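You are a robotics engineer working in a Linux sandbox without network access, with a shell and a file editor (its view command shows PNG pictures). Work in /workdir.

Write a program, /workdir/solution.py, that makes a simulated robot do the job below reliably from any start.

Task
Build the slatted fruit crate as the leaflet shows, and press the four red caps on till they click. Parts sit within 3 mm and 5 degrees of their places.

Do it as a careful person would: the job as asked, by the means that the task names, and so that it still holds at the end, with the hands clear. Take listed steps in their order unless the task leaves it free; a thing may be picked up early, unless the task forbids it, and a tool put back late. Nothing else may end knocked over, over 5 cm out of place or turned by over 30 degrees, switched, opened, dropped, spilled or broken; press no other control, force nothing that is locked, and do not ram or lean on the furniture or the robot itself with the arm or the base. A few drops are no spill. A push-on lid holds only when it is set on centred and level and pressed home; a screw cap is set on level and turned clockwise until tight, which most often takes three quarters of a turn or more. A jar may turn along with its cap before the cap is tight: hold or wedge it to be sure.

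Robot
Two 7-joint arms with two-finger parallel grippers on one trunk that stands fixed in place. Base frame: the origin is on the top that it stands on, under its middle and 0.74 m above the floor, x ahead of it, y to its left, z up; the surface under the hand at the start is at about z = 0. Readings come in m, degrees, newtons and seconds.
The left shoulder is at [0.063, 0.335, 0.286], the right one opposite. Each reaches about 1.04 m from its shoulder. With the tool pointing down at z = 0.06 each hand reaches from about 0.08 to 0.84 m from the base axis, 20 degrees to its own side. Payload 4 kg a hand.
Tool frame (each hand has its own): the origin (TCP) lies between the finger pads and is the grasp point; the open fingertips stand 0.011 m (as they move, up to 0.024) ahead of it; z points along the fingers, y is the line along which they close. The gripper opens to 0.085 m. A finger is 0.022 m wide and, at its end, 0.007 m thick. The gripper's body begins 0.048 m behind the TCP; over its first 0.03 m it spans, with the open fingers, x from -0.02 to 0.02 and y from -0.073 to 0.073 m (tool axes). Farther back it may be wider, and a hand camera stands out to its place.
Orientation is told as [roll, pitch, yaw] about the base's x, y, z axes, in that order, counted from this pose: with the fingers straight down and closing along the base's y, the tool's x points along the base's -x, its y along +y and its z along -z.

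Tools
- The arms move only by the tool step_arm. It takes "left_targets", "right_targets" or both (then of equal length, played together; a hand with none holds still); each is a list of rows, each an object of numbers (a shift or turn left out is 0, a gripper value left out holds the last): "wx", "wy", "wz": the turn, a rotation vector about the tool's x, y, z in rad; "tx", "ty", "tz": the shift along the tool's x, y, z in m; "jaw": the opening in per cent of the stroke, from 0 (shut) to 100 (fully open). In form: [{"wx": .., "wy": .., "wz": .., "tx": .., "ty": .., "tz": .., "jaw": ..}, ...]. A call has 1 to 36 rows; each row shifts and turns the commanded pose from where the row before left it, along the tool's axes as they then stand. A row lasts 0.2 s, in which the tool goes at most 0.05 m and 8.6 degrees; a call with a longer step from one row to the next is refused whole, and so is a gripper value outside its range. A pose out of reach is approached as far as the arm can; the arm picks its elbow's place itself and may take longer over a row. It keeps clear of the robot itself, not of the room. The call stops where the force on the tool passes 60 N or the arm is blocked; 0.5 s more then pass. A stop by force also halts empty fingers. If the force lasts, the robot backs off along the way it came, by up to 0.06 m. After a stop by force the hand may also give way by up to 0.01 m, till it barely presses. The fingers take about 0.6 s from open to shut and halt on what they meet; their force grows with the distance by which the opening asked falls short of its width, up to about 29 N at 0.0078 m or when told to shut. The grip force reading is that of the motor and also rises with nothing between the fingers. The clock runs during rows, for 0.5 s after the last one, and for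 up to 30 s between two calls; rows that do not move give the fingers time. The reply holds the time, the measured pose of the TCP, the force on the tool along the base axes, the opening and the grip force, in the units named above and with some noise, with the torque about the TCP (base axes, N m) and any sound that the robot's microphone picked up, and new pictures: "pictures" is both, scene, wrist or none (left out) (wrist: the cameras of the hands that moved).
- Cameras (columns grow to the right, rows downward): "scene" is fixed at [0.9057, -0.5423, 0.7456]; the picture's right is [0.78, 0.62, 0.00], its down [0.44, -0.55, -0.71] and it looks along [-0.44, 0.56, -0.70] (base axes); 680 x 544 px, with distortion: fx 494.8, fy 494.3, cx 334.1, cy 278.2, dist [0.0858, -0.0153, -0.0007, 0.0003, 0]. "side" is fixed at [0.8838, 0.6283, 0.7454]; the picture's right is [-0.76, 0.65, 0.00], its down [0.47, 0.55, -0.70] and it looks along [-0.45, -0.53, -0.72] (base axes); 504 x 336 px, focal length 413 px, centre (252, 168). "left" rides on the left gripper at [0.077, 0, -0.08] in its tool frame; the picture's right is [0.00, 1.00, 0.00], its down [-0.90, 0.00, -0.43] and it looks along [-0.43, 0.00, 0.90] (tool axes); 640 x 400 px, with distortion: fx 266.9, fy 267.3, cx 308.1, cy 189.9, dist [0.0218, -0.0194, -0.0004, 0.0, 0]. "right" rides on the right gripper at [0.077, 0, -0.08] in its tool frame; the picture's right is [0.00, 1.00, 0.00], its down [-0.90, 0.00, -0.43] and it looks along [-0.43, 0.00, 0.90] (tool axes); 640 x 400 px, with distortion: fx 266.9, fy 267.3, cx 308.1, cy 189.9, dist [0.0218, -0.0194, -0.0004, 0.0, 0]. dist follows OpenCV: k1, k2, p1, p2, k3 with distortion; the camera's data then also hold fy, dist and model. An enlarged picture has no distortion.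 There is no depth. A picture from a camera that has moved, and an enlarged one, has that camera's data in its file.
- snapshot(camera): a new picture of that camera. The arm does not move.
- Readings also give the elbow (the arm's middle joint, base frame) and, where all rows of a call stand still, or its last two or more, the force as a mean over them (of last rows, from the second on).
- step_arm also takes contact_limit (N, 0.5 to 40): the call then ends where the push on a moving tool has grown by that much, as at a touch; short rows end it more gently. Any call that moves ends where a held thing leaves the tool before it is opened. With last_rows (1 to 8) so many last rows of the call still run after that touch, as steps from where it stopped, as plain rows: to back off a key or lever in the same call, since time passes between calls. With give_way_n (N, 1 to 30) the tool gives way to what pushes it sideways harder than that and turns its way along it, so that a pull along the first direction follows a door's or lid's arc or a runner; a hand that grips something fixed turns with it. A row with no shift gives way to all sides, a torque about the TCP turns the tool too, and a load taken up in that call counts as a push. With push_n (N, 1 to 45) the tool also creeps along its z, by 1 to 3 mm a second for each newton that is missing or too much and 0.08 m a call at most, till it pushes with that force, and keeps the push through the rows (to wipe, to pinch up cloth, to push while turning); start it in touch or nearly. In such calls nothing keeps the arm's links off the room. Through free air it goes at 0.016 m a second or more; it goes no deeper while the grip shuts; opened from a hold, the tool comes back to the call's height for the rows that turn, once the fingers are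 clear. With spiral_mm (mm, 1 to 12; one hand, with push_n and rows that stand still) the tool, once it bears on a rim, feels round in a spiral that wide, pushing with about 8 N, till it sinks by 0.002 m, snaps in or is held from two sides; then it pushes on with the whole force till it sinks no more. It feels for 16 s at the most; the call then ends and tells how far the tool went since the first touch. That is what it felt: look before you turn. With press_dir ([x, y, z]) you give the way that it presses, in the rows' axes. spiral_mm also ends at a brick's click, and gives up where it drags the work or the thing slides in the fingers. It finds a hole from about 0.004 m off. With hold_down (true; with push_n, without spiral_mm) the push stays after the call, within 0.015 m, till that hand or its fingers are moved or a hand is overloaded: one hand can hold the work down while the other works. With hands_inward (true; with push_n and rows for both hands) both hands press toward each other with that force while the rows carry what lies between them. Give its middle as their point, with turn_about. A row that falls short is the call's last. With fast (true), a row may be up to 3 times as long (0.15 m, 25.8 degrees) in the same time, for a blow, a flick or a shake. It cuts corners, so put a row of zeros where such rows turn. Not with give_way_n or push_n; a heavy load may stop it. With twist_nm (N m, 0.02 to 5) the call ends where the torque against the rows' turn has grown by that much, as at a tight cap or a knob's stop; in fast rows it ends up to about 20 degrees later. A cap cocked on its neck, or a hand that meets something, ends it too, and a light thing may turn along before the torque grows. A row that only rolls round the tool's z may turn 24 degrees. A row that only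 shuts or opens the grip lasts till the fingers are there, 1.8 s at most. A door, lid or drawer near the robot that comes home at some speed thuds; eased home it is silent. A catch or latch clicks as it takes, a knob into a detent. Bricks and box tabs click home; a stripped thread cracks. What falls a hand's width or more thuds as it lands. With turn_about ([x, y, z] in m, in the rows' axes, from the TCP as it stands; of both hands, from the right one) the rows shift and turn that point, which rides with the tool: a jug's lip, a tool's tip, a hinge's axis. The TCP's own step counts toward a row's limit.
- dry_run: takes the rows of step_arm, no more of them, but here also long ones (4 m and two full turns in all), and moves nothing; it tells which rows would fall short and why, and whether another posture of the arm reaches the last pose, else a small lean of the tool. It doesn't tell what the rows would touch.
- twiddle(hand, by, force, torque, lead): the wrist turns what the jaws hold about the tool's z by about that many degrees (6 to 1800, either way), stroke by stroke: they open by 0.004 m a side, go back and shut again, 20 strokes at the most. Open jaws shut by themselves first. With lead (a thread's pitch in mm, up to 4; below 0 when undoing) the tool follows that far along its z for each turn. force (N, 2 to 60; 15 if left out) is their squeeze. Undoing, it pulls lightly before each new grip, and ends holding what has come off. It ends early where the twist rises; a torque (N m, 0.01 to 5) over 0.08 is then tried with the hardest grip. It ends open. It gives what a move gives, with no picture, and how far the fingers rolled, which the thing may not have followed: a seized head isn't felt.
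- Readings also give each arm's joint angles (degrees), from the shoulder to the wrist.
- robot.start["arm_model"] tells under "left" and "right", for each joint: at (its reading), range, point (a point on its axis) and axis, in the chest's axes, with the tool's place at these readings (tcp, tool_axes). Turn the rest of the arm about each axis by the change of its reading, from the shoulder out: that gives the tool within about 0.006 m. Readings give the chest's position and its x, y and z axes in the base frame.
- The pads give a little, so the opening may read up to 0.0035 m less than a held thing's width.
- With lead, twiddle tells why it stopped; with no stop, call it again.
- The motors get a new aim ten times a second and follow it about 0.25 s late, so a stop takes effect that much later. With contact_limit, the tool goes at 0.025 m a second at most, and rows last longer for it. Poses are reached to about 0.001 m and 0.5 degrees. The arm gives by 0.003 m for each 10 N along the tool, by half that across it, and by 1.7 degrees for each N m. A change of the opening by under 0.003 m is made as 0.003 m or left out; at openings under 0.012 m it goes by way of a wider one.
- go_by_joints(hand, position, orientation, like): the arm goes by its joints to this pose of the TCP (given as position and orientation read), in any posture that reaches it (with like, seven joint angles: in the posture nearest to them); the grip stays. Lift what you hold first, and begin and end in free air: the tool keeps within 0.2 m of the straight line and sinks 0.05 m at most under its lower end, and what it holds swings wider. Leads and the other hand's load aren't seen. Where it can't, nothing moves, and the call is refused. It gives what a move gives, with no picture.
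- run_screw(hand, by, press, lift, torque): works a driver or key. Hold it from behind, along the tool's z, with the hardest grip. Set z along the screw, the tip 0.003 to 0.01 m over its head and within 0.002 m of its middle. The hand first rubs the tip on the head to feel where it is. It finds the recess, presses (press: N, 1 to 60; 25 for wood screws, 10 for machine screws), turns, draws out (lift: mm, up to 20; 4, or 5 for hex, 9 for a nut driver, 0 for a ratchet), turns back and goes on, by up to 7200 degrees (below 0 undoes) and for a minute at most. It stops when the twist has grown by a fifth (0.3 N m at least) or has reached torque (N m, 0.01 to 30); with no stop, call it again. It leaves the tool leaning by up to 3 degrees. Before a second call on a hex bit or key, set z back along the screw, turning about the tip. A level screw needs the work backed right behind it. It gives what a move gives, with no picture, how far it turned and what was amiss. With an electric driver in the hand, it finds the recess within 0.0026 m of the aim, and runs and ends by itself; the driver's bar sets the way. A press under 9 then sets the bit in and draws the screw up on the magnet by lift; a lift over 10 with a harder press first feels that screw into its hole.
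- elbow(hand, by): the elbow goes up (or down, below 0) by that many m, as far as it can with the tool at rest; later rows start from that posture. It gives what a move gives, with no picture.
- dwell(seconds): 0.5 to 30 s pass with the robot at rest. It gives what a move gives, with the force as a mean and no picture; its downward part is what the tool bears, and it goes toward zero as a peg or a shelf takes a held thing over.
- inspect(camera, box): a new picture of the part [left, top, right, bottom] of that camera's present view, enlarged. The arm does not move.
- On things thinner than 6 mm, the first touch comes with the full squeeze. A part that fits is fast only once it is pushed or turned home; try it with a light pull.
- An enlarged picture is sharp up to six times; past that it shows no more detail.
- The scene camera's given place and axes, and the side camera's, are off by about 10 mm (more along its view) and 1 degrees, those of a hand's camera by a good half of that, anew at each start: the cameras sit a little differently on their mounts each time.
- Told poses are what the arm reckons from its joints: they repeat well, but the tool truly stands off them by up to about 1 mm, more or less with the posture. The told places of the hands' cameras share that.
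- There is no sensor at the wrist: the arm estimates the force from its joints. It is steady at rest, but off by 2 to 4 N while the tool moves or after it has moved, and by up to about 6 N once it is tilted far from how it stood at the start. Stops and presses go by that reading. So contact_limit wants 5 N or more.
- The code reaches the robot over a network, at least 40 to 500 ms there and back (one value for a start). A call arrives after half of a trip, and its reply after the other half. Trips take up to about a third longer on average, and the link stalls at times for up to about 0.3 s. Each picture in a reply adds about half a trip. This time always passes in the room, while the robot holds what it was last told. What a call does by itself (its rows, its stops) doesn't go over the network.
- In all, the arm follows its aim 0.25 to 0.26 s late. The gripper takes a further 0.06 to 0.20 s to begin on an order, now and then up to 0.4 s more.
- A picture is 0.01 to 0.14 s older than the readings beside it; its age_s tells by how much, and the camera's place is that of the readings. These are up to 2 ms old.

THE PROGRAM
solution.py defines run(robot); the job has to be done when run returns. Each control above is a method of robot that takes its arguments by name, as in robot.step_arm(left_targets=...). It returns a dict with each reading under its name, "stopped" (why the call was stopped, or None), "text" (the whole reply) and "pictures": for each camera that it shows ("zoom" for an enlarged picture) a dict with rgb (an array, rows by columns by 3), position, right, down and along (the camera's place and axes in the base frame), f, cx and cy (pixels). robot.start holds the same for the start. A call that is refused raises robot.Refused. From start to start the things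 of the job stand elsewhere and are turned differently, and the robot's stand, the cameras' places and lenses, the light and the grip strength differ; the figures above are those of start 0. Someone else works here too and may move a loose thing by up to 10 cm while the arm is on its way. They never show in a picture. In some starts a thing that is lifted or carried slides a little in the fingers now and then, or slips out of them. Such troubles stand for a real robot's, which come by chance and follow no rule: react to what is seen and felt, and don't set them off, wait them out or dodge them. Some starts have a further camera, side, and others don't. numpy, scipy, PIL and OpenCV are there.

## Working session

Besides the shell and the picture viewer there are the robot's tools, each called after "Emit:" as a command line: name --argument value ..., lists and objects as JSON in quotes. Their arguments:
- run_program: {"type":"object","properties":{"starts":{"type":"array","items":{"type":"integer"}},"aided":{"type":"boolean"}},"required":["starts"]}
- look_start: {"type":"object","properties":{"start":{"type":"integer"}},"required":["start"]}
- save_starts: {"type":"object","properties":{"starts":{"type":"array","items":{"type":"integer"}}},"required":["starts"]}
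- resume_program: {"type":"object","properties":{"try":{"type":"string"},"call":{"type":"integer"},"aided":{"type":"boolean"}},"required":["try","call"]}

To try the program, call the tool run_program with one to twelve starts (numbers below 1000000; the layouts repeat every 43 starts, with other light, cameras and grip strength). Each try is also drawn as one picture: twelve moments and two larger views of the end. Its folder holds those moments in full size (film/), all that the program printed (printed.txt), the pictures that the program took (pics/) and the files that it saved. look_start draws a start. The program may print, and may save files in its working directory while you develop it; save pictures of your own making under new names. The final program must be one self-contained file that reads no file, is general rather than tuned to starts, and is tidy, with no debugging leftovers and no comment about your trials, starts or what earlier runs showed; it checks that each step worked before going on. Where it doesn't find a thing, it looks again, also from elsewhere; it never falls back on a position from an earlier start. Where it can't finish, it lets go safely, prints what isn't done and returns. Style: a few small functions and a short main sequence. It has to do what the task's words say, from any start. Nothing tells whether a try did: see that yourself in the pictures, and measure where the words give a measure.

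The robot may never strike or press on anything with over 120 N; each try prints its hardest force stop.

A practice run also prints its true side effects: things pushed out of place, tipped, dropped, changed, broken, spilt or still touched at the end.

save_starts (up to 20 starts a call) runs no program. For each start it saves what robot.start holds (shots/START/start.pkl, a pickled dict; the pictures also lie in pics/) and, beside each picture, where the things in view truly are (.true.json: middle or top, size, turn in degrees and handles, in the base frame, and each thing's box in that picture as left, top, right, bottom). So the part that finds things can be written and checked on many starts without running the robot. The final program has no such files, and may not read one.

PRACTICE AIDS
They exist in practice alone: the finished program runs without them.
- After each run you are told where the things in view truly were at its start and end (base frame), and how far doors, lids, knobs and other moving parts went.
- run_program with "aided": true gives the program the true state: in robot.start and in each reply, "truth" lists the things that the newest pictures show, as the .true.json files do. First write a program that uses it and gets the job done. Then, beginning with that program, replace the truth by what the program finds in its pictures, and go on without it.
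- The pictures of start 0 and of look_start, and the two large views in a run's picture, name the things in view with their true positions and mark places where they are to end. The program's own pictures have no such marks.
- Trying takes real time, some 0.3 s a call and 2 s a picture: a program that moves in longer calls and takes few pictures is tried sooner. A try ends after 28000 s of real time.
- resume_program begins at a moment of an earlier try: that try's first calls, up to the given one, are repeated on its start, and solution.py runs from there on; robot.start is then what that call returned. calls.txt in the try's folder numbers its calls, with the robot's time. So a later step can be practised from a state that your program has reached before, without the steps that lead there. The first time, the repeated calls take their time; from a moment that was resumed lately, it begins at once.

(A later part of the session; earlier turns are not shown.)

```bash
cd /workdir; cat src/50_robot.py src/60_plan.py
```

```text
# ---------------------------------------------------------------- the robot

MOUNT = pose((77, 0, -80), (0, -25.47, 0)) @ turned(z=90)
WRIST, REACH = 309.5, 728  # From the TCP to the wrist, and at most from there to the shoulder.
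CLEAR = 135  # Nothing on the table but the leaflet is as high as this.


def rows_between(a, b, step):
    """The rows that take the tool from one pose to another, and one more in which it comes to rest."""
    start, end = stance(a), stance(b)
    shift, yaw, lean = (norm(e - s) for s, e in zip(start, end))
    shares = np.linspace(0, 1, 2 + int(max(shift / step, (yaw + lean) / 8)))
    way = [hanging(*(s + share * (e - s) for s, e in zip(start, end))) for share in shares]
    steps = [twist(inv(p) @ q) * np.repeat((0.001, np.pi / 180), 3) for p, q in zip(way, way[1:])]
    return [dict(zip(("tx", "ty", "tz", "wx", "wy", "wz"), s.tolist())) for s in steps] + [{}]


def camera_pose(picture):
    axes = Rotation.from_matrix(np.c_[picture["right"], picture["down"], picture["along"]])
    return pose(1000 * np.array(picture["position"]), axes.as_rotvec(degrees=True))


class Camera:
    """A camera, fixed or riding on a hand, that truly sits off its told pose by some error."""

    def __init__(self, robot, name, hands, carrier=None):
        self.robot, self.name, self.hands, self.carrier = robot, name, hands, carrier
        self.whole = View(robot.start["pictures"][name], camera_pose(robot.start["pictures"][name]))
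        self.white, self.error = self.whole.table_colour(), pose()
        self.told = self.whole.pose

    def look(self, points=None):
        """A new view, enlarged round the points if there are any."""
        if self.carrier:
            self.told = self.carrier.pose @ MOUNT
        self.whole.pose = self.told @ self.error
        low, high = np.zeros(2), self.whole.size
        if points is not None:
            pixels = np.clip(self.whole.project(points), low, high)
            half = np.clip((np.ptp(pixels, axis=0) / high).max() + 0.05, 1 / 6, 1) * high / 2
            middle = np.clip((pixels.min(0) + pixels.max(0)) / 2, half, high - half)
            low, high = middle - half, middle + half
        picture = self.robot.inspect(camera=self.name, box=np.r_[low, high].astype(int).tolist())["pictures"]["zoom"]
        bodies = [Thing(gripper(round(hand.width), hand is not self.carrier), hand.pose) for hand in self.hands]
        return View(picture, self.whole.pose, self.white, bodies)


class Hand:
    def __init__(self, robot, name, side):
        self.robot, self.name, self.side = robot, name, side
        self.camera = self.load = self.hold = None
        self.clicked = False
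        self.shoulder = 1000 * np.add(robot.start["chest position"], robot.start["arm_model"][name]["point"][1])
        self.read(robot.start)

    def read(self, reply):
        turn = Rotation.from_euler("xyz", reply[f"{self.name}_orientation"], degrees=True)
        now = pose(1000 * np.array(reply[f"{self.name}_position"]), turn.as_rotvec(degrees=True)) @ turned(y=180)
        if self.load:
            self.load.pose = now @ inv(self.pose) @ self.load.pose
        self.pose, self.width = now, 1000 * reply[f"{self.name}_width"]
        self.force, self.stopped = np.array(reply[f"{self.name}_ft_force"]), reply["stopped"] or ""
        self.clicked |= bool(re.search("heard:.*(click|snap)", reply["text"]))

    def play(self, rows, **options):
        for first in range(0, len(rows), 36):
            self.read(self.robot.step_arm(**{f"{self.name}_targets": rows[first:first + 36]}, **options))
            if self.load and (self.width < self.hold.grip.width - 4.5 or "left the tool" in self.stopped):
                lost, self.load = self.load, None
                self.jaw(self.hold.opening)
                raise Setback(f"the {lost.shape.name} slipped out of the fingers")
            if self.stopped:
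                break

    def unwind(self):
        """Rolls the wrist from where it starts to the middle of its range."""
        arm = self.robot.start["arm_model"][self.name]
        self.play([{"wz": -np.radians(arm["at"][6]) * np.dot(arm["axis"][6], self.pose[:3, 2]) / 12}] * 12)

    def jaw(self, width):
        self.play([{"jaw": width / 0.85}, {}, {}])

    def move(self, *way, step=40, **options):
        """Goes through the poses and tells whether it was not stopped."""
        self.play([row for a, b in zip((self.pose, *way), way) for row in rows_between(a, b, step)] + [{}], **options)
        return not self.stopped

    def arrive(self, *way, **options):
        """Goes through the poses, and makes up for what it is off at the last."""
        for leg in (way, way[-1:], way[-1:]):
            if not self.move(*leg, **options):
                break
            if abs(twist(inv(way[-1]) @ self.pose)).max() < 3:
                return
            log("short", self.name, twist(inv(way[-1]) @ self.pose), *stance(way[-1]))
        raise Setback(f"the {self.name} arm did not get through: {self.stopped or 'out of reach'}")

    def travel(self, tool):
        """Goes up, across and down to a pose, so that the hand and its load pass over everything."""
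        points = gripper(round(self.width)).points
        if self.load:
            points = np.r_[points, apply(inv(self.pose), self.load.corners)]
        ends = self.pose, tool
        height = max(CLEAR + end[2, 3] - apply(end, points)[:, 2].min() for end in ends)
        self.arrive(*(raised(end, max(height - end[2, 3], 0)) for end in ends))
        if height > tool[2, 3]:
            self.arrive(tool, step=5, contact_limit=12)

    def carrying(self, place):
        """The tool pose that has the load in this pose."""
        return place @ inv(self.load.pose) @ self.pose

    def stretch(self, tool):
        return apply(tool, -WRIST * UP) - self.shoulder

    def within_reach(self, tool):
        out = self.stretch(tool)
        return pose(unit(out * (1, 1, 0)) * min(REACH - 35 - norm(out), 0) * 1.1) @ tool

    def strain(self, tool, steepest=42):
        """How awkward a pose is for the arm, with the way up from it; infinite if it cannot be taken."""
        (_, yaw, lean), out = stance(tool), self.stretch(raised(tool, max(220 - tool[2, 3], 0)))
        roll = yaw - np.degrees(np.arctan2(out[1], out[0]))
        if norm(lean) > steepest or abs(yaw) > 125 or abs(roll) > 145 or not 280 < norm(out) < REACH:
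            return np.inf
        return (norm(lean) / 15) ** 2 + (yaw / 110) ** 4 + (roll / 120) ** 4 + 2 * (norm(out) / REACH) ** 40


# ---------------------------------------------------------------- choosing grips

Grip = namedtuple("Grip", "cost pose width")
Hold = namedtuple("Hold", "cost hand grip opening")
Plan = namedtuple("Plan", "cost part first last meeting")
Seat = namedtuple("Seat", "shape pose depth drop", defaults=[0])  # A part goes in by depth, the last drop by itself.


def grips(width, tips, turn=pose()):
    """Grips across a model's y, or a turned y; a tip is the fingertips' x and z, their slant and a cost."""
    return [Grip(cost, turn @ pose((x, 0, z), (0, slant, 0)) @ pose(fingertip(width) * UP, (180, 0, 0)), width)
            for x, z, slant, cost in tips]


def side_slat_grips(in_view):
    """From above, where the camera sees the slat's end if it can be, or by the edges when it lies flat."""
    spots = [(in_view + shift, abs(shift) / 10) for shift in (0, 25, -25, -50)]
    return (grips(6, [(x, z, slant, cost + z / 3) for x, cost in spots for z in (-5, 5) for slant in SLANTS])
            + grips(30, [(x, -1.8, 0, abs(x) / 20) for x in (0, 18, -18, 36, -36)], turned(x=90)))


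SLANTS = 0, 12, -12, 24, -24, 35, -35
GRIPS = {
    LONG_SLAT: side_slat_grips(30),
    FLOOR_SLAT: grips(32, [(x, z, slant, abs(x) / 15 + z / 2) for x in (0, 25, -25, 50, -50) for z in (-7, -1.5)
                           for slant in SLANTS[:3]]) + grips(8, [(x, 3, 0, 2) for x in (0, 50, -50)], turned(x=90)),
    END_SLAT: side_slat_grips(2),
    POST: grips(26, [(0, z, slant, z / 5) for z in (16, 28) for slant in SLANTS])
    + grips(26, [(x * side, z, slant * side, 5 + x / 4 + abs(z) / 20) for side in (1, -1) for z in (-25, -10, 5, 25)
                 for x, slant in ((-8, 70), (-8, 90), (-8, 110), (-8, 130), (4.5, 90), (8, 90))]),
    CAP: grips(36, [(-slant / 7, -5 + abs(slant) / 5.5, slant, 0) for slant in SLANTS]),
}
PRESSES = grips(0, [(-10 * np.sign(slant), 7 + abs(slant) / 5.5, slant, 5 * bool(slant)) for slant in SLANTS])


def pinches(part):
    """Grips from straight above across whatever stands out of the part, however it lies."""
    for yaw, x, depth in product(range(-90, 91, 15), (0, 30, -30, 60, -60), (20, 12, 7, 4.5)):
        above = hanging(part.at, yaw) @ pose((x, 0, 0))
        points = apply(inv(above), part.points)
        points = points[abs(points[:, 0]) < 12]
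        if len(points) and np.ptp(points[:, 0]) > 16 and (width := round(np.ptp(points[:, 1]))) < 45:
            tool = above @ pose((0, points[:, 1].min() + width / 2, points[:, 2].min() + depth - fingertip(width)))
            yield Grip(abs(x) / 10 + 30 / depth + width / 2, inv(part.pose) @ tool, width)


def cheapest(choices):
    return min((c for c in choices if c and c.cost < np.inf), key=lambda c: c.cost, default=None)


def crowding(thing, obstacles):
    rooms = np.array([clearance(thing, obstacle) for obstacle in obstacles])
    return np.inf if rooms.min() < 0.6 else (6 / rooms - 1).sum()


def lying_over(thing, others, margin=-2):
    """The others that the thing would meet on its way straight up."""
    way = [Thing(thing.shape, raised(thing.pose, height)) for height in range(4, 100, 6)]
    return [other for other in others if other is not thing and min(clearance(at, other) for at in way) < margin]


def best_hold(hand, grip, part, obstacles):
    """The easiest way for the hand to have this grip on the part, if there is any."""
    best, turns = None, [turn @ grip.pose for turn in part.shape.alike]
    for strain, k in sorted((grip.cost + hand.strain(part.pose @ turn), k) for k, turn in enumerate(turns)):
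        for opening, cost in ((grip.width + play, strain + 18 / play) for play in (12, 6, 4)):
            if cost < (best.cost if best else np.inf):
                tool = part.pose @ turns[k] @ pose((fingertip(grip.width) - fingertip(opening)) * UP)
                cost += crowding(Thing(gripper(opening), tool), [thing for thing in obstacles if thing is not part])
                best = cheapest([best, Hold(cost, hand, grip._replace(pose=turns[k]), opening)])
    return best


def meeting(shape, first, last):
    """Poses in mid-air in which two hands have these holds on one part, if there are any."""
    for turn in shape.alike:
        tools = first.grip.pose, turn @ last.grip.pose
        up, left = unit(-tools[0][:3, 2] - tools[1][:3, 2]), unit(tools[1][:3, 2] - tools[0][:3, 2]) * first.hand.side
        place = pose((500, 0, 200))
        place[:3, :3] = np.cross(left, up), left, up
        bodies = [Thing(gripper(hold.grip.width + 12), place @ tool) for hold, tool in zip((first, last), tools)]
        if (60 < angle(tools[0][:3, 2], tools[1][:3, 2]) < 140 and clearance(*bodies) > 4
                and all(hold.hand.strain(body.pose, 70) < np.inf for hold, body in zip((first, last), bodies))):
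            return [body.pose for body in bodies]
    return None


def holds(hands, part, obstacles):
    every = {(hand, k): best_hold(hand, grip, part, obstacles)
             for hand in hands for k, grip in enumerate(GRIPS[part.shape])}
    return {key: hold for key, hold in every.items() if hold}


def best_plan(hands, part, goal, obstacles):
    """The easiest way to get the part to the goal, in one hand or by passing it to the other."""
    obstacles = [thing for thing in obstacles if thing is not part]
    plans = [Plan(first.cost + last.cost + 12 * (a != b), part, first, last, None) for (a, first), (b, last)
             in product(holds(hands, part, obstacles).items(), holds(hands, goal, obstacles).items())
             if a == b or first.hand is not last.hand]
    for plan in sorted(plans, key=lambda plan: plan.cost):
        if plan.first.hand is plan.last.hand:
            return plan
        if tools := meeting(goal.shape, plan.first, plan.last):
            return plan._replace(meeting=tools)
    return None


def ring(z):
    return [*(Seat(END_SLAT, pose((x, 0, z), (0, 0, 90)), 121 - z) for x in (-115, 115)),
            *(Seat(LONG_SLAT, pose((0, y, z)), 121 - z) for y in (-87, 87))]


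CORNERS = list(product((-115, 115), (-87, 87)))
SEATS = [*(Seat(FLOOR_SLAT, pose((x, 0, 16), (0, 0, 90)), 8, 4) for x in (-75, -25, 25, 75)),
         *(Seat(POST, pose((x, y, 58)), 14) for x, y in CORNERS), *ring(40), *ring(80),
         *(Seat(CAP, pose((x, y, 108)), 9) for x, y in CORNERS)]
```

```bash
cd /workdir; cat src/70_bench.py; cat dev/hooks.py; cat mk L E
```

```text
# ---------------------------------------------------------------- keeping track of the bench

def wall(name, place, *spans):
    return Thing(Shape(name, "table", [box(*spans)], step=100), place)


class Bench:
    """The robot, and what is known of the things before it."""

    def __init__(self, robot):
        self.hands = [Hand(robot, "right", -1), Hand(robot, "left", 1)]
        for hand in self.hands:
            hand.camera = Camera(robot, hand.name, self.hands, hand)
            hand.unwind()
        self.scene = Camera(robot, "scene", self.hands)
        self.frame = Thing(FRAME, search(FRAME, Hull([self.scene.look()]).field("brown"), flat=True))
        self.fitted, self.clicked, self.trays, self.loose = {}, {}, [], []

    @property
    def crate(self):
        return [self.frame, *self.fitted.values()]

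    @property
    def things(self):
        return self.crate + self.trays + self.loose

    @property
    def extent(self):
        corners = np.vstack([thing.corners for thing in (self.frame, *self.trays)])
        return corners.min(0), corners.max(0)

    @property
    def obstacles(self):
        low, high = self.extent
        return [*self.things, wall("table", pose(), 3000, 3000, (-100, 0)),
                wall("leaflet", pose((low[0] - 10, self.frame.at[1], 0), (0, -18, 0)), (-300, 0), 700, (0, 280)),
                wall("furniture", pose((500, high[1] + 220, 0)), 1000, (0, 300), (0, 300))]

    def missing(self):
        return [shape for shape in GRIPS for _ in range(4 - sum(thing.shape is shape for thing in self.things))]

    def undone(self):
        return [number for number, seat in enumerate(SEATS)
                if number not in self.fitted or (seat.shape is CAP and not self.clicked.get(number))]

    def goal(self, seat):
        """The part as it is to sit; slats and caps go by their posts, which have some play."""
        goal = Thing(seat.shape, self.frame.pose @ seat.pose)
        tops = np.array([apply(inv(goal.pose) @ post.pose, 43 * UP) for post in self.crate
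                         if post.shape is POST and seat.pose[2, 3] > 20 and clearance(goal, post) < 3])
        if len(tops) and seat.shape is not POST:
            slope = np.polyfit(tops[:, 0], tops[:, 1], 1)[0] if len(tops) == 2 else 0
            goal.pose = goal.pose @ pose(tops.mean(0) * (1, 1, 0), np.degrees(slope) * UP)
        return goal

    def hand_for(self, spot):
        return min(self.hands, key=lambda hand: norm(hand.shoulder - spot))

    def park(self, *, but=None):
        for hand in self.hands:
            rest = hanging((370, self.frame.at[1] + 520 * hand.side, 300))
            if hand is not but and norm(twist(inv(rest) @ hand.pose)) > 50:
                hand.travel(rest)


def look_around(bench, hand, spot, points=None, height=210, lean=0):
    """Views of a spot from three sides."""
    bench.park(but=hand)
    sides, views = [(-80, 70, 90), (70, 0, 0), (-80, -70, -90)], []
    for x, y, yaw in sides[::1 if stance(hand.pose)[1] > 0 else -1]:
        at = max(spot[0] + x, 370), spot[1] + y, height
        hand.travel(hand.within_reach(hanging(at, yaw, (-lean * np.sign(yaw), 0))))
        if hand.width < 80 and not hand.load:
            hand.jaw(85)
        views.append(hand.camera.look(points))
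    return views


def find_crate(bench, views, *freedoms):
    """Brings the crate's model, flat on the table, to where the views show the frame."""
    ahead, reaches = bench.frame.pose[:3, 0], (8, 2)
    place = pose(bench.frame.at * (1, 1, 0), np.degrees(np.arctan2(ahead[1], ahead[0])) * UP)
    if agreement(bench.frame, views, bench.things, spread=1.5) < SURE:
        place, reaches = search(FRAME, Hull(views).field("brown"), flat=True), (25, 25, 8, 2)
        place = place @ turned(z=180 * (place[:3, 0] @ ahead < 0))
        log("searched", twist(inv(bench.frame.pose) @ place))
    change = place @ inv(bench.frame.pose)
    for thing in bench.crate:
        thing.pose = change @ thing.pose
    for reach in reaches:
        adjust([bench.frame], views, [flat_freedom(bench.crate, 10), *freedoms], bench.things, reach)


def calibrate_hand(bench, hand, views):
    """Finds how the hand's camera truly sits, from its views of the frame."""
    told = views[0].pose @ inv(hand.camera.error)
    find_crate(bench, views, Freedom(views, 6, 1))
    log("calibrate", hand.name, twist(inv(told) @ views[0].pose), agreement(bench.frame, views, bench.crate))
    if agreement(bench.frame, views, bench.crate) < SURE:
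        raise Setback(f"the {hand.name} camera does not find the frame")
    hand.camera.error = inv(told) @ views[0].pose


def calibrate_scene(bench):
    """Finds where the scene camera truly is, from the things that the hands' cameras have measured."""
    view = bench.scene.look(grid(*np.transpose(bench.extent)))
    if agreement(bench.frame, [view], bench.things, spread=1.5) < SURE:
        view.pose = pose(bench.frame.at - search(FRAME, Hull([view]).field("brown"), flat=True)[:3, 3]) @ view.pose
    for reach in (25, 8, 2):
        adjust(bench.things, [view], [Freedom([view], 20, 2)], reach=reach)
    bench.scene.error = inv(bench.scene.told) @ view.pose
    log("scene", twist(bench.scene.error), agreement(bench.frame, [view], bench.things))
    show("scene", [view], bench.things)


def take_stock(bench, hull):
    for shape in dict.fromkeys(bench.missing()):
        while shape in bench.missing() and (part := find_part(shape, hull, bench.things)):
            if seats := [number for number, seat in enumerate(SEATS) if sits(bench, part, seat)]:
                bench.fitted[seats[0]] = bench.goal(SEATS[seats[0]])
            else:
                bench.loose.append(part)


def survey(bench):
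    """Finds everything afresh: the crate and what sits in it, the trays and the loose parts."""
    views, bench.trays, bench.loose = [], [], []
    for hand in bench.hands:
        own = look_around(bench, hand, bench.frame.at, height=190, lean=18)
        own += look_around(bench, hand, bench.frame.at + (30, 285 * hand.side, 0))
        calibrate_hand(bench, hand, own)
        views += own
    check_crate(bench, views)
    hull = Hull(views)
    for _ in range(2):
        things, slats = find_tray(hull, bench.things)
        bench.trays, bench.loose = bench.trays + things, bench.loose + slats
    take_stock(bench, hull)
    for spot in bench.frame.at + [(110, 390, 0), (170, 200, 0), (-60, 370, 0), (170, -200, 0), (40, -400, 0)]:
        if bench.missing():
            views += look_around(bench, bench.hand_for(spot), spot)
            take_stock(bench, Hull(views))
    show("survey", views, bench.things)
    if bench.missing():
        raise Setback(f"a {bench.missing()[0].name} is nowhere to be seen")
    calibrate_scene(bench)


def sits(bench, part, seat):
    """Whether the part is within what is allowed of the seat."""
    offs = [twist(inv(bench.frame.pose @ seat.pose) @ part.pose @ turn) for turn in part.shape.alike]
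    turns = slice(3, 5 if part.shape is CAP else 6)
    return part.shape is seat.shape and any(norm(off[:3]) < 2.7 and norm(off[turns]) < 4.5 for off in offs)


def check_crate(bench, views):
    """Measures the crate; a part that is not seen in its seat no longer counts as fitted."""
    find_crate(bench, views)
    for number, part in list(bench.fitted.items()):
        adjust([part], views, [Freedom([part], 1, 1)], bench.things)
        log("check", number, agreement(part, views, bench.things), twist(inv(bench.frame.pose @ SEATS[number].pose) @ part.pose))
        if agreement(part, views, bench.things) < 0.3 or not sits(bench, part, SEATS[number]):
            del bench.fitted[number]




import pickle as _pk, time as _time, traceback as _tb
np.set_printoptions(precision=2, suppress=True, linewidth=220, legacy='1.25')
_S = dict(n=0, t=0, f=None)
def log(*a):
    print(f"[{_S['n']} {_S['t']:.0f}s]", *[round(float(x), 2) if isinstance(x, float) else x for x in a], file=_S['f'], flush=True)
def show(tag, views, things, others=()):
    pack = lambda ts: [(t.shape.name, t.pose.copy()) for t in ts]
    _pk.dump(dict(n=_S['n'], tag=tag, things=pack(things), others=pack([t for t in others if t not in things]),
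                  views=[(v.n, v.pose.copy(), v.white, v.state) for v in views]), _S['p']); _S['p'].flush()
class _Robot:
    def __init__(s, robot): s.r, s.start, s.Refused = robot, robot.start, robot.Refused
    def __getattr__(s, name):
        def call(**kw):
            r = getattr(s.r, name)(**kw); _S['n'] += 1; _S['t'] = r.get('t', _S['t'])
            extra = [l for l in r['text'].split('\n') if not l.startswith(('left', 'right', 'chest', 't:', 'stopped'))]
            if name != 'inspect' and (r['stopped'] or extra): log('  reply', (r['stopped'] or '').split(';')[0].replace('the force on the tool changed by as much as was asked','contact'), *extra)
            return r
        return call
_look = Camera.look
def _look2(self, points=None):
    v = _look(self, points); v.n, v.white = _S['n'], self.white
    v.state = [(h.pose.copy(), h.width, h is not self.carrier) for h in self.hands]
    return v
Camera.look = _look2
_jaw = Hand.jaw
def _jaw2(self, w):
    _jaw(self, w)
    if w == 0: log('  jaw', self.name, self.width, self.force)
    elif abs(self.width - w) > 1: log('  JAW OFF', self.name, w, self.width)
Hand.jaw = _jaw2
_init = Setback.__init__
def _init2(self, *a): _init(self, *a); log('SETBACK', *a)
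Setback.__init__ = _init2
_run = run
def run(robot):
    _S['f'], _S['p'] = open('log.txt', 'w'), open('shows.pkl', 'wb'); t = _time.time()
    try: _run(_Robot(robot))
    except Exception as e: log(_tb.format_exc()); print('CRASH', repr(e)[:150])
    log('end', round(_time.time() - t), 'real s; cpu', round(_time.process_time()))
#!/bin/bash
cd /workdir; cat src/*.py "$@" dev/hooks.py > solution.py; python3 dev/names.py solution.py; mkdir -p old/bak; tar cf old/bak/$(date +%d%H%M%S).tar src
#!/bin/bash
# L run from to [exclude-regex]
d=$(ls -d /workdir/runs/*$1 | tail -1)
awk -v a=${2:-0} -v b=${3:-99999} '{ if ($1 ~ /^\[[0-9]+$/) n=substr($1,2)+0; if (n>=a && n<=b) print }' $d/log.txt | grep -Ev "${4:-line_up}" | sed -E 's/array//g; s/  +/ /g; s/\[ /[/g; s/([0-9]\.[0-9]{2})[0-9]+/\1/g; s/ [0-9]+s\]/]/' | cut -c1-${W:-170}
#!/bin/bash
for d in $(ls -dv /workdir/runs/$1_start*); do echo "== $(basename $d)"; W=${W:-110} /workdir/L $(basename $d) | grep -E "SETBACK|MAKE ROOM|set_down|RETRY|heard: [^s]|JAW|DONE|Error|\] end|caught.*ef" | uniq -f1 -c | sed -E 's/^ +1 //; s/^ +/x/' | head -${N:-14}; done
```

```bash
cd /workdir; ./L 018_start0 215 275; ls runs/018_start0 runs/018_start0/film; sed -n 240,265p runs/018_start0/calls.txt | cut -c1-200
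```

```text
[219] sight post slip [-0.92 -0.04 0.57 0.29 0.26 -0.02] [0.81 0.91 0.91 0.96]
[222] sight post slip [-0.96 0.02 0.87 0.4 0.2 -0.01] [0.78 0.91 0.92 0.95]
[224] lower 7 [-0.3 -0.56 0.3 ] [0.2 -0.7 0. ]
[225] lower 10.45 [0.19 0.54 -1.46] [-0.4 -0.5 2. ]
[234] check 0 0.87 [0.35 0.12 0.81 0.39 0.03 -0.26]
[234] check 1 0.76 [0.16 -0.06 0.81 0.12 0.02 -0.18]
[234] check 2 0.74 [-0.3 -0.37 0.8 -0.27 0.01 -0.22]
[234] check 3 0.7 [-0.01 -0.15 0.92 0.01 0.04 0.11]
[234] check 4 0.8 [-0.29 0.6 0.34 0.04 0.16 -0.26]
[234] check 5 0.66 [-0.04 0.11 0.23 -0.09 -0.09 0.29]
[240] recognise post 0.93 [599.05 409.14 52.72] [-0. -0. 1.]
[240] plan 6 9.45 [('left', 38, ([599.05, 409.05, 92.76]), 46.67, ([0.12, -0.01])), ('left', 38, ([526.96, 146.76, 98.03]), 9.74, ([0., -0.]))]
[244] grasp post [598.72 409.03 52.85] 0.85
[246] jaw left 25.9 [-1.4 0.1 0.8]
[251] sight post slip [-0.52 0. -0.04 0.01 -0.42 -0.02] [0.79 0.96 0.83 0.93]
[254] sight post slip [-0.64 -0.04 0.36 0.03 -0.33 -0.03] [0.71 0.93 0.86 0.9 ]
[258] lower 7 [0.34 0.36 0.1 ] [0. -0.3 0.6]
[259] lower 10.67 [0.61 0.1 -2.16] [-1.4 0.9 5.3]
[260] reply heard: thud, thud, thud, thud
[268] searched [194.23 -221.33 0.27 0. 0. 11.75]
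[268] check 0 0.0 [0.35 0.12 0.81 0.39 0.03 -0.26]
[268] check 1 0.0 [0.16 -0.06 0.8 0.12 0.02 -0.18]
[268] check 2 0.0 [-0.27 -0.36 0.8 -0.27 0.02 -0.21]
[268] check 3 0.0 [-0.02 -0.14 0.91 0.01 0.05 0.13]
[268] check 4 0.0 [-0.28 0.6 0.35 0.04 0.15 -0.27]
[268] check 5 0.0 [-0.03 0.12 0.22 -0.1 -0.08 0.29]
[268] check 6 0.0 [0. -0. 0. 0. -0. -0.]
[268] SETBACK a floor slat is not in its seat
[268] caught a floor slat is not in its seat
[269] short left [4.1 -0.07 -1. 0. -0.3 0.4 ] [370. 755.03 300. ] 0.0 [-0. -0.]
runs/018_start0:
calls.txt
film
film.png
log.txt
pics
printed.txt
shows.pkl
solution.py

runs/018_start0/film:
00_0s.png
01_30s.png
02_68s.png
03_125s.png
04_159s.png
05_202s.png
06_254s.png
07_318s.png
08_396s.png
09_493s.png
10_616s.png
11_740s.png
240 559.1 s inspect
241 561.9 s step_arm
242 564.6 s step_arm
243 566.7 s step_arm
244 566.8 s inspect
245 571.2 s step_arm
246 572.8 s step_arm
247 575.4 s step_arm
248 578.7 s step_arm
249 583.3 s step_arm
250 583.4 s inspect
251 583.7 s inspect
252 586.9 s step_arm
253 587.0 s inspect
254 587.3 s inspect
255 589.5 s step_arm
256 591.2 s step_arm
257 592.8 s step_arm
258 595.4 s step_arm
259 597.7 s step_arm
260 599.8 s step_arm
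261 602.0 s step_arm
262 605.7 s step_arm
263 607.5 s step_arm
264 607.6 s inspect
265 611.5 s step_arm
```

```bash
cd /workdir; cat src/10_geometry.py src/20_shapes.py src/25_models.py
```

```text
"""Builds the slatted fruit crate. Lengths are in mm, angles in degrees, poses are 4 x 4 matrices.

Every part is a model made of boxes and discs. The models are found by their colour and measured by
their edges; a part in the hand is lined up with its seat in pictures that show both.
"""
import re
from collections import Counter, namedtuple
from functools import cache
from itertools import combinations, product

import cv2
import numpy as np
from numpy.linalg import inv, norm
from scipy import ndimage
from scipy.spatial.transform import Rotation


class Setback(Exception):
    """A step did not work out."""


# ---------------------------------------------------------------- poses

def pose(at=(0, 0, 0), turn=(0, 0, 0)):
    result = np.eye(4)
    result[:3, :3] = Rotation.from_rotvec(np.array(turn, float), degrees=True).as_matrix()
    result[:3, 3] = at
    return result


def turned(x=0, y=0, z=0):
    return pose(turn=(x, y, z))


def raised(place, by):
    return pose((0, 0, by)) @ place


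def twist(place):
    """The shift and the rotation vector of a pose."""
    return np.r_[place[:3, 3], Rotation.from_matrix(place[:3, :3]).as_rotvec(degrees=True)]


def apply(place, points):
    return np.asarray(points) @ place[:3, :3].T + place[:3, 3]


def unit(vectors):
    return vectors / np.maximum(norm(vectors, axis=-1, keepdims=True), 1e-9)


def dot(a, b):
    return (a * b).sum(-1)


def angle(a, b):
    return np.degrees(np.arctan2(norm(np.cross(a, b)), np.dot(a, b)))


def grid(*axes):
    return np.stack(np.meshgrid(*axes, indexing="ij"), -1).reshape(-1, len(axes))


UP = np.array([0, 0, 1.0])


def hanging(at, yaw=0, lean=(0, 0)):
    """A tool pose with the fingers down, the camera toward yaw, and then leant about base x and y."""
    return pose(at, (*lean, 0)) @ turned(z=yaw) @ turned(x=180)


def stance(tool):
    """The place, yaw and lean of a tool pose."""
    lean = unit(np.cross(UP, -tool[:3, 2])) * angle(UP, -tool[:3, 2])
    x, y, _ = apply(pose(turn=-lean), tool[:3, 0])
    return tool[:3, 3], (np.degrees(np.arctan2(y, x)) + 165) % 360 - 165, lean[:2]


# ---------------------------------------------------------------- models

def box(x, y, z):
    """A box from its three spans; a single number is a span about zero."""
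    return np.array([s if isinstance(s, tuple) else (-s / 2, s / 2) for s in (x, y, z)], float).T


def mirrored(axes, *boxes):
    signs = product(*[(1, -1) if axis in axes else (1,) for axis in "xyz"])
    return list(np.unique([np.sort(b * s, axis=0) + 0.0 for s in signs for b in boxes], axis=0))


def socket(x, y, outer, inner, z):
    o, i = outer / 2, inner / 2
    return [b + (x, y, 0) for b in mirrored("xy", box((i, o), outer, z), box(inner, (i, o), z))]


def gap(boxes, points):
    """How far each point is from the nearest of the boxes; below zero within one."""
    least = np.full(points.shape[:-1], np.inf)
    for low, high in boxes:
        least = np.minimum(least, np.maximum(low - points, points - high).max(-1))
    return least


def box_edges(boxes, step):
    """Points on the outer edges of a union of boxes, each with the normals of its two faces."""
    edges = []
    for b, (i, j), (si, sj) in product(boxes, combinations(range(3), 2), product((0, 1), repeat=2)):
        k = 3 - i - j
        count = max(2, round((b[1, k] - b[0, k]) / step))
        points = np.zeros((count, 3))
        points[:, i], points[:, j] = b[si, i], b[sj, j]
        points[:, k] = np.linspace(*b[:, k], 2 * count + 1)[1::2]
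        m, n = np.eye(3)[i] * (2 * si - 1), np.eye(3)[j] * (2 * sj - 1)
        outer = np.all([gap(boxes, points + 0.1 * d) > 0 for d in (m + n, m - n, n - m)], 0)
        edges += [(p, m, n) for p in points[outer]]
    return edges


def disc_edges(radius, low, high):
    edges = []
    for around in range(0, 360, 8):
        before, out, after = (turned(z=around + d)[:3, 0] for d in (-4, 0, 4))
        edges += [(out * radius + UP * high, out, UP), (out * radius + UP * low, out, -UP)]
        edges += [(out * radius + UP * z, before, after) for z in np.arange(low + 2, high - 2, 2)]
    return edges


class Shape:
    """Boxes and a disc. The turns in alike leave it as it is; edges within the vague boxes are not used."""

    def __init__(self, name, colour, boxes=(), disc=None, step=3, bevel=0.5, alike=((0, 0, 0),), vague=()):
        self.name, self.colour, self.bevel = name, colour, bevel
        self.alike = [turned(*t) for t in alike]
        edges = box_edges(boxes, step)
        if disc:
            edges += disc_edges(*disc)
            boxes = [*boxes, *(box(*2 * disc[0] * turned(z=a)[:2, 0], disc[1:]) for a in (15, 35, 55, 75))]
        self.boxes, edges = np.array(boxes), np.array(edges)
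        self.edges = edges[gap(vague, edges[:, 0]) > 0]
        self.points = self.edges[:, 0]
        self.inner = self.points - 2 * unit(self.edges[:, 1] + self.edges[:, 2])
        self.bounds = np.array([self.points.min(0), self.points.max(0)])
        self.corners, self.box_corners = grid(*self.bounds.T), np.array([grid(*b.T) for b in self.boxes])
        self.feelers = np.vstack([self.points, *self.box_corners])


class Thing:
    def __init__(self, shape, place):
        self.shape, self.pose = shape, place

    @property
    def at(self):
        return self.pose[:3, 3]

    @property
    def corners(self):
        return apply(self.pose, self.shape.corners)

    @property
    def points(self):
        return apply(self.pose, self.shape.points)

    def gap(self, points):
        return gap(self.shape.boxes, apply(inv(self.pose), points))

    def hides(self, eye, points, slack=0):
        """Which of the points this thing covers, from more than the slack before them, as seen from the eye."""
        eye, points = apply(inv(self.pose), eye), apply(inv(self.pose), points)
        pace, far = 1 / unit(points - eye + 1e-9), norm(points - eye, axis=1) - slack

        def crosses(boxes, rays):
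            a, b = ((boxes[:, k, :, None] - eye[:, None]) * pace[rays].T for k in (0, 1))
            enter, leave = np.minimum(a, b).max(1), np.maximum(a, b).min(1)
            return ((enter < leave) & (enter < far[rays]) & (enter > 0)).any(0)

        hidden = crosses(self.shape.bounds[None], slice(None))
        if hidden.any():
            hidden[hidden] = crosses(self.shape.boxes, hidden)
        return hidden


def clearance(a, b, enough=6):
    """The room between two things, up to what is enough."""
    least = enough
    for one, other in ((a, b), (b, a)):
        points = apply(inv(one.pose) @ other.pose, other.shape.feelers)
        points = points[gap([one.shape.bounds], points) < enough]
        if len(points):
            least = min(least, gap(one.shape.boxes, points).min())
    return least


def side_slat(name, colour, length):
    end, ramp = box((length / 2 - 22, length / 2), 6, 40), box((length / 2 - 31, length / 2 - 21), 8, 42)
    return Shape(name, colour, mirrored("x", box(length - 44, 6, 30), end), alike=HALF_TURNS, vague=mirrored("x", ramp))


def tray(name, width, slat, fittings, slots=()):
    jaws = [box(7, 12, (8, 21)) + (x + side, slat.bounds[1, 0] - 11, 0) for x in RACK for side in (-7, 7)]
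    return Tray(Shape(name, "blue", [box(320, width, (0, 8))], step=6),
                Shape(name + " fittings", "pale", mirrored("y", *jaws, *fittings), step=4),
                [*slots, *((slat, pose((x, 0, 28), (0, 0, 90))) for x in RACK)])


def fingertip(width):
    """How far the fingertips stand ahead of the TCP at this opening."""
    return np.sqrt(57.5 ** 2 - (width / 2 - 5.7) ** 2) - 33


@cache
def gripper(width, with_body=True):
    y, t = width / 2, fingertip(width)
    finger = [box(23, (y, y + 7.5), (t - 38, t)), box(22, (y + 7, y + 13), (t - 45, t - 5)),
              box(16, (y + 7, y + 15), (t - 45, t - 20)), box(40, (y + 1, y + 15), (t - 70, t - 37)),
              box(28, (y, y + 33), (t - 70, t - 41))]
    body = [box(40, 2 * y + 76, (-90, -52)), box(80, 120, (-105, -78)), box(96, 96, (-340, -100)),
            box((-66, 0), 70, (-130, -83)), box((0, 82), 104, (-170, -130)), box((66, 104), 44, (-125, -74))]
    return Shape("hand", "black", mirrored("y", *finger, *body * with_body), step=8)


Tray = namedtuple("Tray", "board fittings slots")
HALF_TURNS = [(0, 0, 0), (180, 0, 0), (0, 180, 0), (0, 0, 180)]
RACK = (-140, -105, -70, -35)
FRAME = Shape("frame", "brown", step=4, boxes=mirrored(
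    "xy", *socket(115, 87, 34, 16.6, (0, 20)), box((106, 124), (78, 96), (0, 4)), box((102, 128), 140, (0, 20)),
    box(196, (75.7, 100), (0, 20)), box(196, (62, 76), (0, 12)),
    *(box(x, (62, 76), (12, 20)) for x in (16.6, (41.7, 58.3), (91.7, 98)))))
FLOOR_SLAT = Shape("floor slat", "pale", [box(150, 32, 8)], alike=HALF_TURNS)
LONG_SLAT = side_slat("long slat", "pale", 214)
END_SLAT = side_slat("green slat", "green", 158)
POST = Shape("post", "brown", disc=(5, 43, 52), step=2.5, alike=[(0, 0, a) for a in range(0, 360, 90)], boxes=mirrored(
    "xy", box((3.7, 13), (3.7, 13), (-38, 43)), box(14.4, 14.4, (-38, 43)), box(15.6, 15.6, (-52, -38))))
CAP = Shape("cap", "red", disc=(17.7, -7, 7), bevel=1.5, alike=[(0, 0, a) for a in range(0, 360, 15)])
LOOK_ALIKE = {POST: [turned(z=45), pose(10 * UP), pose(-10 * UP), *(pose(z * UP, (180, 0, 0)) for z in (-9, 12, 3))],
              CAP: [turned(x=60), turned(y=60)],
              **dict.fromkeys((FLOOR_SLAT, LONG_SLAT, END_SLAT), [turned(x=60), pose((15, 0, 0)), pose((-15, 0, 0))])}
WOOD_TRAY = tray("wood tray", 228, LONG_SLAT, [box(8, 210, (8, 16)) + (x, 0, 0) for x in (25.5, 130.5)],
                 [(FLOOR_SLAT, pose((78, y, 20))) for y in (-81, -27, 27, 81)])
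POST_TRAY = tray("post tray", 200, END_SLAT, [b for y in (26, 78) for b in socket(40, y, 34, 17, (8, 24))])
```

```bash
cd /workdir; cat src/30_vision.py src/40_search.py
```

```text
# ---------------------------------------------------------------- measuring in pictures

# Colours as log(red / green) and log(green / blue) against the table top, lit and shaded.
HUES = {"table": [(0, 0), (0.14, 0.06), (-0.03, 0.1)], "blue": [(-0.28, -0.3), (-0.4, -0.15)],
        "green": [(-0.5, 0.43)], "pale": [(0.13, 0.28), (0.2, 0.45), (0.25, 0.65)],
        "brown": [(0.36, 0.42), (0.45, 0.65), (0.55, 0.95)], "red": [(1.0, 0.1)]}
LABEL = {name: k for k, name in enumerate([*HUES, "black"])}
LIKENESS = np.array([[1 if a == b else 0.4 * ({a, b} == {"pale", "brown"}) for a in LABEL] for b in LABEL])
SURE = 0.5  # A thing is taken to be there when this share of its outline is seen.


class View:
    """An undistorted picture, its camera's pose, a colour label per pixel and the hands in it."""

    def __init__(self, picture, place, white=1, hands=()):
        self.pose, self.hands = place, hands
        self.f, self.centre = picture["f"], np.array([picture["cx"], picture["cy"]]) - 0.3
        self.image = ((picture["rgb"] + 4.0) / white).astype(np.float32)
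        self.size = np.array(self.image.shape[1::-1])
        smooth = cv2.GaussianBlur(self.image, (0, 0), 0.9)
        red, green, blue = np.log(smooth).transpose(2, 0, 1)
        off = [np.min([(red - green - a) ** 2 + 0.5 * (green - blue - b) ** 2 for a, b in hues], 0)
               for hues in HUES.values()]
        self.labels = np.argmin(off, 0).astype(np.uint8)
        self.labels[(smooth.max(2) < 0.4) & (self.labels == LABEL["table"])] = LABEL["black"]

    @property
    def eye(self):
        return self.pose[:3, 3]

    def project(self, points):
        local = apply(inv(self.pose), points)
        return self.f * local[..., :2] / np.maximum(local[..., 2:], 1) + self.centre

    def shows(self, points, others=()):
        pixels = self.project(points)
        seen = ((pixels > 3) & (pixels < self.size - 4)).all(-1)
        for thing in (*self.hands, *others):
            if seen.any():
                seen[seen] = ~thing.hides(self.eye, points[seen], slack=0 if thing in self.hands else 3)
        return seen

    def index(self, pixels):
        u, v = np.moveaxis(np.clip(np.rint(pixels), 0, self.size - 1).astype(int), -1, 0)
        return v, u

    def covered(self, things):
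        """A mask of the pixels that the things fill."""
        mask = np.zeros_like(self.labels)
        for thing in things:
            for corners in self.project(apply(thing.pose, thing.shape.box_corners)):
                cv2.fillConvexPoly(mask, cv2.convexHull(np.rint(corners).astype(np.int32)), 1)
        return cv2.dilate(mask, np.ones((5, 5))) > 0

    def table_colour(self):
        points = grid(*WORK_SPACE[:2], [0])
        pixels = self.image[self.index(self.project(points[self.shows(points)]))]
        plain = (pixels.min(1) > 0.62 * pixels.max(1)) & (pixels.sum(1) > np.median(pixels.sum(1)))
        return np.median(pixels[plain], 0)


def visible_edges(view, thing, others):
    """The thing's edge points that the view shows: place, way across the edge, and whether on the outline."""
    shape, turn = thing.shape, thing.pose[:3, :3]
    points, m, n = thing.points, shape.edges[:, 1] @ turn.T, shape.edges[:, 2] @ turn.T
    ray, outside = unit(view.eye - points), points + 0.25 * (m + n)
    facing = (dot(m, ray) > 0.03).astype(int) + (dot(n, ray) > 0.03)
    keep = (facing == 1) | ((facing == 2) & (dot(m, n) < 0.5))
    keep[keep] = view.shows(outside[keep], [other for other in others if other is not thing])
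    keep[keep] = ~thing.hides(view.eye, outside[keep])
    points, m, n, ray, outline = points[keep], m[keep], n[keep], ray[keep], facing[keep] == 1
    across = unit(np.cross(np.cross(m, n), ray))
    across *= np.where(dot(across, m + n) < 0, -1, 1)[:, None]
    core = points - shape.bevel * (m + n) / (1 + dot(m, n))[:, None]
    return core + shape.bevel * np.where(outline[:, None], across, unit(m + n)), across, outline


class Scan:
    """The colour steps that a view shows within some reach (mm) across a thing's edges."""

    def __init__(self, view, thing, others, reach):
        self.view, self.thing = view, thing
        self.points, self.across, self.outline = visible_edges(view, thing, others)
        self.offsets = self.strength = np.zeros((0, 1))
        pixels = view.project(self.points)
        normal = unit((self.across @ view.pose[:3, :3])[:, :2])
        self.scale = dot(view.project(self.points + 0.1 * self.across) - pixels, normal) * 10
        if len(pixels):
            self.find_steps(pixels, normal, reach)

    def find_steps(self, pixels, normal, reach):
        half, inside = int(min(reach * np.median(self.scale), 90)) + 6, min(0.4, 1 / reach)
        line = pixels[:, None] + np.arange(-half, half + 1)[:, None] * normal[:, None]
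        along = normal[:, None, ::-1] * (1, -1) * np.clip(0.3 * self.scale, 0.6, 3)[:, None, None]
        profile = np.mean([cv2.remap(self.view.image, (line + k * along).astype(np.float32), None, cv2.INTER_LINEAR,
                                     borderMode=cv2.BORDER_REPLICATE) for k in range(-2, 3)], 0)
        slope = norm(ndimage.gaussian_filter1d(profile, 1.2, 1, order=1), axis=2)
        before, here, after = slope[:, 2:-4], slope[:, 3:-3], slope[:, 4:-2]
        contrast = (here / (norm(profile[:, 3:-3], axis=2) + 0.15)) ** 2
        own = LIKENESS[LABEL[self.thing.shape.colour], self.view.labels[self.view.index(line)]]
        inner, outer = own[:, :-6], own[:, 6:]
        fitting = np.where(self.outline[:, None], inner * (1 - (1 - inside) * outer), inside * np.maximum(inner, outer))
        strength = ((here > before) & (here >= after)) * contrast / (contrast + 0.02 ** 2) * (inside / 10 + fitting)
        between = np.clip(0.5 * (before - after) / np.minimum(before - 2 * here + after, -1e-9), -1, 1)
        offsets = (np.arange(3 - half, half - 2) + between) / self.scale[:, None]
        best = np.argsort(-strength, axis=1)[:, :5]
        self.offsets, self.strength = (np.take_along_axis(a, best, 1) for a in (offsets, strength))

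    def levers(self, about):
        """How far each edge point moves across its edge for a shift and turn in the given axes."""
        across = self.across @ about[:3, :3]
        return np.c_[across, np.radians(np.cross(apply(inv(about), self.points), across))]

    def match(self, moved, spread):
        """For each edge point, the offset of the likeliest step, its weight and its spread."""
        spread = np.hypot(spread, 0.7 / self.scale)
        weights = self.strength * np.exp(-0.5 * ((self.offsets - moved[:, None]) / spread[:, None]) ** 2)
        best = np.arange(len(weights)), weights.argmax(1)
        return self.offsets[best], weights[best], spread


class Freedom:
    """Things or views whose poses may be off by one shift and turn, in the given axes or each in its own."""

    def __init__(self, members, shift, turn, axes=None):
        self.members, self.axes = members, axes
        self.doubt = np.r_[np.ones(3) * shift, np.ones(3) * turn]

    def about(self, member):
        return member.pose if self.axes is None else self.axes

    def levers(self, scan):
        if scan.view in self.members:
            return -scan.levers(self.about(scan.view))
        return scan.levers(self.about(scan.thing)) * (scan.thing in self.members)

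    def move(self, change):
        for member in self.members:
            member.pose = self.about(member) @ pose(change[:3], change[3:]) @ inv(self.about(member)) @ member.pose


def solve(scans, freedoms, off, spreads):
    """The changes of the freedoms, already off their expected values, that lay the edges on the steps."""
    levers = [np.hstack([freedom.levers(scan) for freedom in freedoms]) for scan in scans]
    prior = 10 / np.concatenate([freedom.doubt for freedom in freedoms]) ** 2
    change = np.zeros(len(prior))
    for spread in spreads:
        normal, pull = np.diag(prior), -prior * off
        for scan, lever in zip(scans, levers):
            offset, weight, width = scan.match(lever @ change, spread)
            weighted = lever.T * weight / np.minimum(width, 1) ** 2
            normal, pull = normal + weighted @ lever, pull + weighted @ offset
        change = np.linalg.solve(normal, pull)
    return change


def adjust(things, views, freedoms, others=(), reach=4):
    """Moves the freedoms till the things' edges, which may be off by the reach, agree with the views."""
    rounds, off = 2 + (reach > 2) + (reach > 5), np.zeros(6 * len(freedoms))
    covers = {*things, *others}
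    for spreads in np.geomspace(reach / 2, 0.15, 4 * rounds).reshape(rounds, 4):
        scans = [Scan(view, thing, covers, 2 * spreads[0]) for view in views for thing in things]
        change = solve([scan for scan in scans if len(scan.points)], freedoms, off, spreads)
        off += change
        for freedom, own in zip(freedoms, change.reshape(-1, 6)):
            freedom.move(own)


def agreement(thing, views, others=(), spread=0.5):
    """The share of the thing's visible outline that the views show where it is expected."""
    found = []
    for view in views:
        scan = Scan(view, thing, others, 2 * spread)
        found += list(scan.match(np.zeros(len(scan.points)), spread)[1][scan.outline] > 0.2)
    return sum(found) / (len(found) + 2)


def fit(thing, views, others=(), reach=4):
    adjust([thing], views, [Freedom([thing], reach, 3 * reach)], others, reach)
    return agreement(thing, views, others)


# ---------------------------------------------------------------- finding things

CELL = 3
WORK_SPACE = np.arange(270, 830, CELL), np.arange(-690, 690, CELL), np.arange(1, 150, CELL)
ORIGIN = np.array([axis[0] for axis in WORK_SPACE])


class Hull:
    """The cells over the table that the views do not see through, and the colours in which they are seen."""

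    def __init__(self, views):
        self.views, self.cells = views, grid(*WORK_SPACE).astype(np.float32)
        self.labels, through = [self.sure_labels(view) for view in views], np.zeros(len(self.cells))
        for view, labels in zip(views, self.labels):
            through += labels[view.index(view.project(self.cells))] == LABEL["table"]
            self.cells, through = self.cells[through < 2], through[through < 2]

    @staticmethod
    def sure_labels(view):
        table = view.labels == LABEL["table"]
        unsure = view.covered(view.hands) | (table & ~ndimage.binary_erosion(table, np.ones((3, 3))))
        return np.where(np.pad(~unsure[1:-1, 1:-1], 1), view.labels, LABEL["black"])

    def field(self, colour, known=()):
        """For each cell, how far the views agree that it holds something of the colour that is not yet known."""
        own, seen, ground = np.zeros((3, len(self.cells)))
        for view, labels in zip(self.views, self.labels):
            index = view.index(view.project(self.cells))
            explained = view.covered([thing for thing in known if thing.shape.colour == colour])
            own += (labels[index] == LABEL[colour]) * np.where(explained[index], 0.2, 1)
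            seen += labels[index] != LABEL["black"]
            ground += (labels[index] <= LABEL["blue"]) & (labels[index] != LABEL[colour])
        field = np.zeros([len(axis) for axis in WORK_SPACE], np.float32)
        field[tuple(np.rint((self.cells - ORIGIN) / CELL).astype(int).T)] = own / (seen + 1) * 0.4 ** ground
        return field


def seeds(shape, field, probes, flat, random, count=20000):
    """Random poses, most of them lying square, that have a point of the shape in a well filled cell."""
    tilts = random.uniform(0, 360, (count, 2)) * (not flat)
    tilts[:count // 2] = tilts[:count // 2] // 90 * 90
    turns = Rotation.from_euler("xyz", np.c_[tilts, random.uniform(0, 360, count)], degrees=True).as_matrix()
    layers = field[:, :, :int(shape.bounds[1, 2] // CELL)] if flat else field
    cells = np.argwhere(layers >= 0.5 * layers.max()) * CELL + ORIGIN
    return (random.choice(cells, count) - dot(turns, random.choice(probes, (count, 1)))) * (1, 1, not flat), turns


def search(shape, field, flat=False):
    """The pose in which the shape lies most fully within the field, by many random climbs."""
    random, free = np.random.default_rng(int(field.sum())), np.array([[(1, 1, not flat)], [(not flat, not flat, 1)]])
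    probes = random.permutation(shape.inner)[:80]
    arms = np.sqrt(dot(probes, probes)[:, None] - probes ** 2).max(0)

    def scores(at, turns):
        points = at[:, None] + probes @ turns.transpose(0, 2, 1)
        return ndimage.map_coordinates(field, np.moveaxis((points - ORIGIN) / CELL, -1, 0), order=1).mean(1)

    at, turns = seeds(shape, field, probes, flat, random)
    score = scores(at, turns)
    for count, step in ((1500, 8), (300, 4), (60, 2), (10, 1)):
        at, turns, score = (a[np.argsort(-score)[:count]] for a in (at, turns, score))
        for _ in range(30):
            shift, turn = random.normal(0, step, (2, count, 3)) * random.integers(2, size=(2, count, 3)) * free
            tried = at + dot(turns, shift[:, None]), turns @ Rotation.from_rotvec(turn / arms).as_matrix()
            new = scores(*tried)
            better = new > score
            at[better], turns[better], score[better] = tried[0][better], tried[1][better], new[better]
    return pose(at[score.argmax()], Rotation.from_matrix(turns[score.argmax()]).as_rotvec(degrees=True))


def flat_freedom(things, shift, rise=0.001):
    return Freedom(things, (shift, shift, rise), (0.001, 0.001, shift / 2), things[0].pose)


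def find_tray(hull, known):
    """The board and fittings of a tray that is not yet known, and the slats that are in its slots."""
    place, tries = search(POST_TRAY.board, hull.field("blue", known) + hull.field("pale", known) / 2, flat=True), []
    for model, yaw in product((WOOD_TRAY, POST_TRAY), (0, 180)):
        things = [Thing(shape, place @ turned(z=yaw)) for shape in (model.board, model.fittings)]
        for reach in (30, 6):
            adjust(things[:1], hull.views, [flat_freedom(things, reach)], known, reach)
        tries.append((sum(agreement(thing, hull.views, known) for thing in things), model, things))
    _, model, things = max(tries, key=lambda t: t[0])
    slats = [Thing(shape, things[0].pose @ slot) for shape, slot in model.slots]
    log("tray", things[0].shape.name, things[0].at, np.array([t[0] for t in tries]))
    return things, [slat for slat in slats if fit(slat, hull.views, known + things + slats) > SURE]


def best_fit(part, places, fitter):
    """Fits the part from each of the poses, keeps the best outcome and tells how well that agrees."""
    outcomes = []
    for part.pose in places:
        outcomes.append((fitter(), part.pose))
    score, part.pose = max(outcomes, key=lambda outcome: outcome[0])
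    return score


def on_its_peg(part):
    return part.shape is POST and part.pose[2, 2] < -0.95


def recognise(part, views, known):
    """Fits the part, also in the poses that look much like its own, and tells how well it agrees."""
    places = [part.pose @ change for change in (pose(), *LOOK_ALIKE[part.shape])]
    best_fit(part, places, lambda: fit(part, views, known, reach=10) - on_its_peg(part))
    if part.shape is CAP and part.pose[2, 2] < 0:
        part.pose = part.pose @ turned(x=180)
    log("recognise", part.shape.name, agreement(part, views, known), part.at, part.pose[:3, 2])
    return fit(part, views, known)


def can_be(part, known):
    """Whether the part neither floats in the air nor lies within a known thing."""
    within = max(np.mean(thing.gap(apply(part.pose, part.shape.inner)) < 0) for thing in known)
    return within < 0.2 and min(part.points[:, 2].min(), *(clearance(part, thing, 40) for thing in known)) < 40


def find_part(shape, hull, known):
    """A part of the shape that is not among the known things, if there is one."""
    field, found = hull.field(shape.colour, known), {SURE: None}
    sides = [thing.at[1] for thing in known if thing.shape.colour == "blue"]
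    field[:, (WORK_SPACE[1] < min(sides) - 300) | (WORK_SPACE[1] > max(sides) + 300)] = 0
    clumps, _ = ndimage.label(field > 0.25)
    furniture = 1 + np.flatnonzero(np.bincount(clumps[:, :, -1].flat)[1:] > 200)
    field[np.isin(clumps, furniture)] = 0
    for _ in range(5):
        place = search(shape, field)
        part = Thing(shape, pose(place[:3, 3]) if shape is CAP else place)
        score = recognise(part, hull.views, known)
        if can_be(part, known):
            found[score] = part
        if max(found) > 0.7:
            break
        cells = np.argwhere(field > 0)
        field[tuple(cells[Thing(shape, place).gap(cells * CELL + ORIGIN) < 2].T)] *= 0.6
    return found[max(found)]
```

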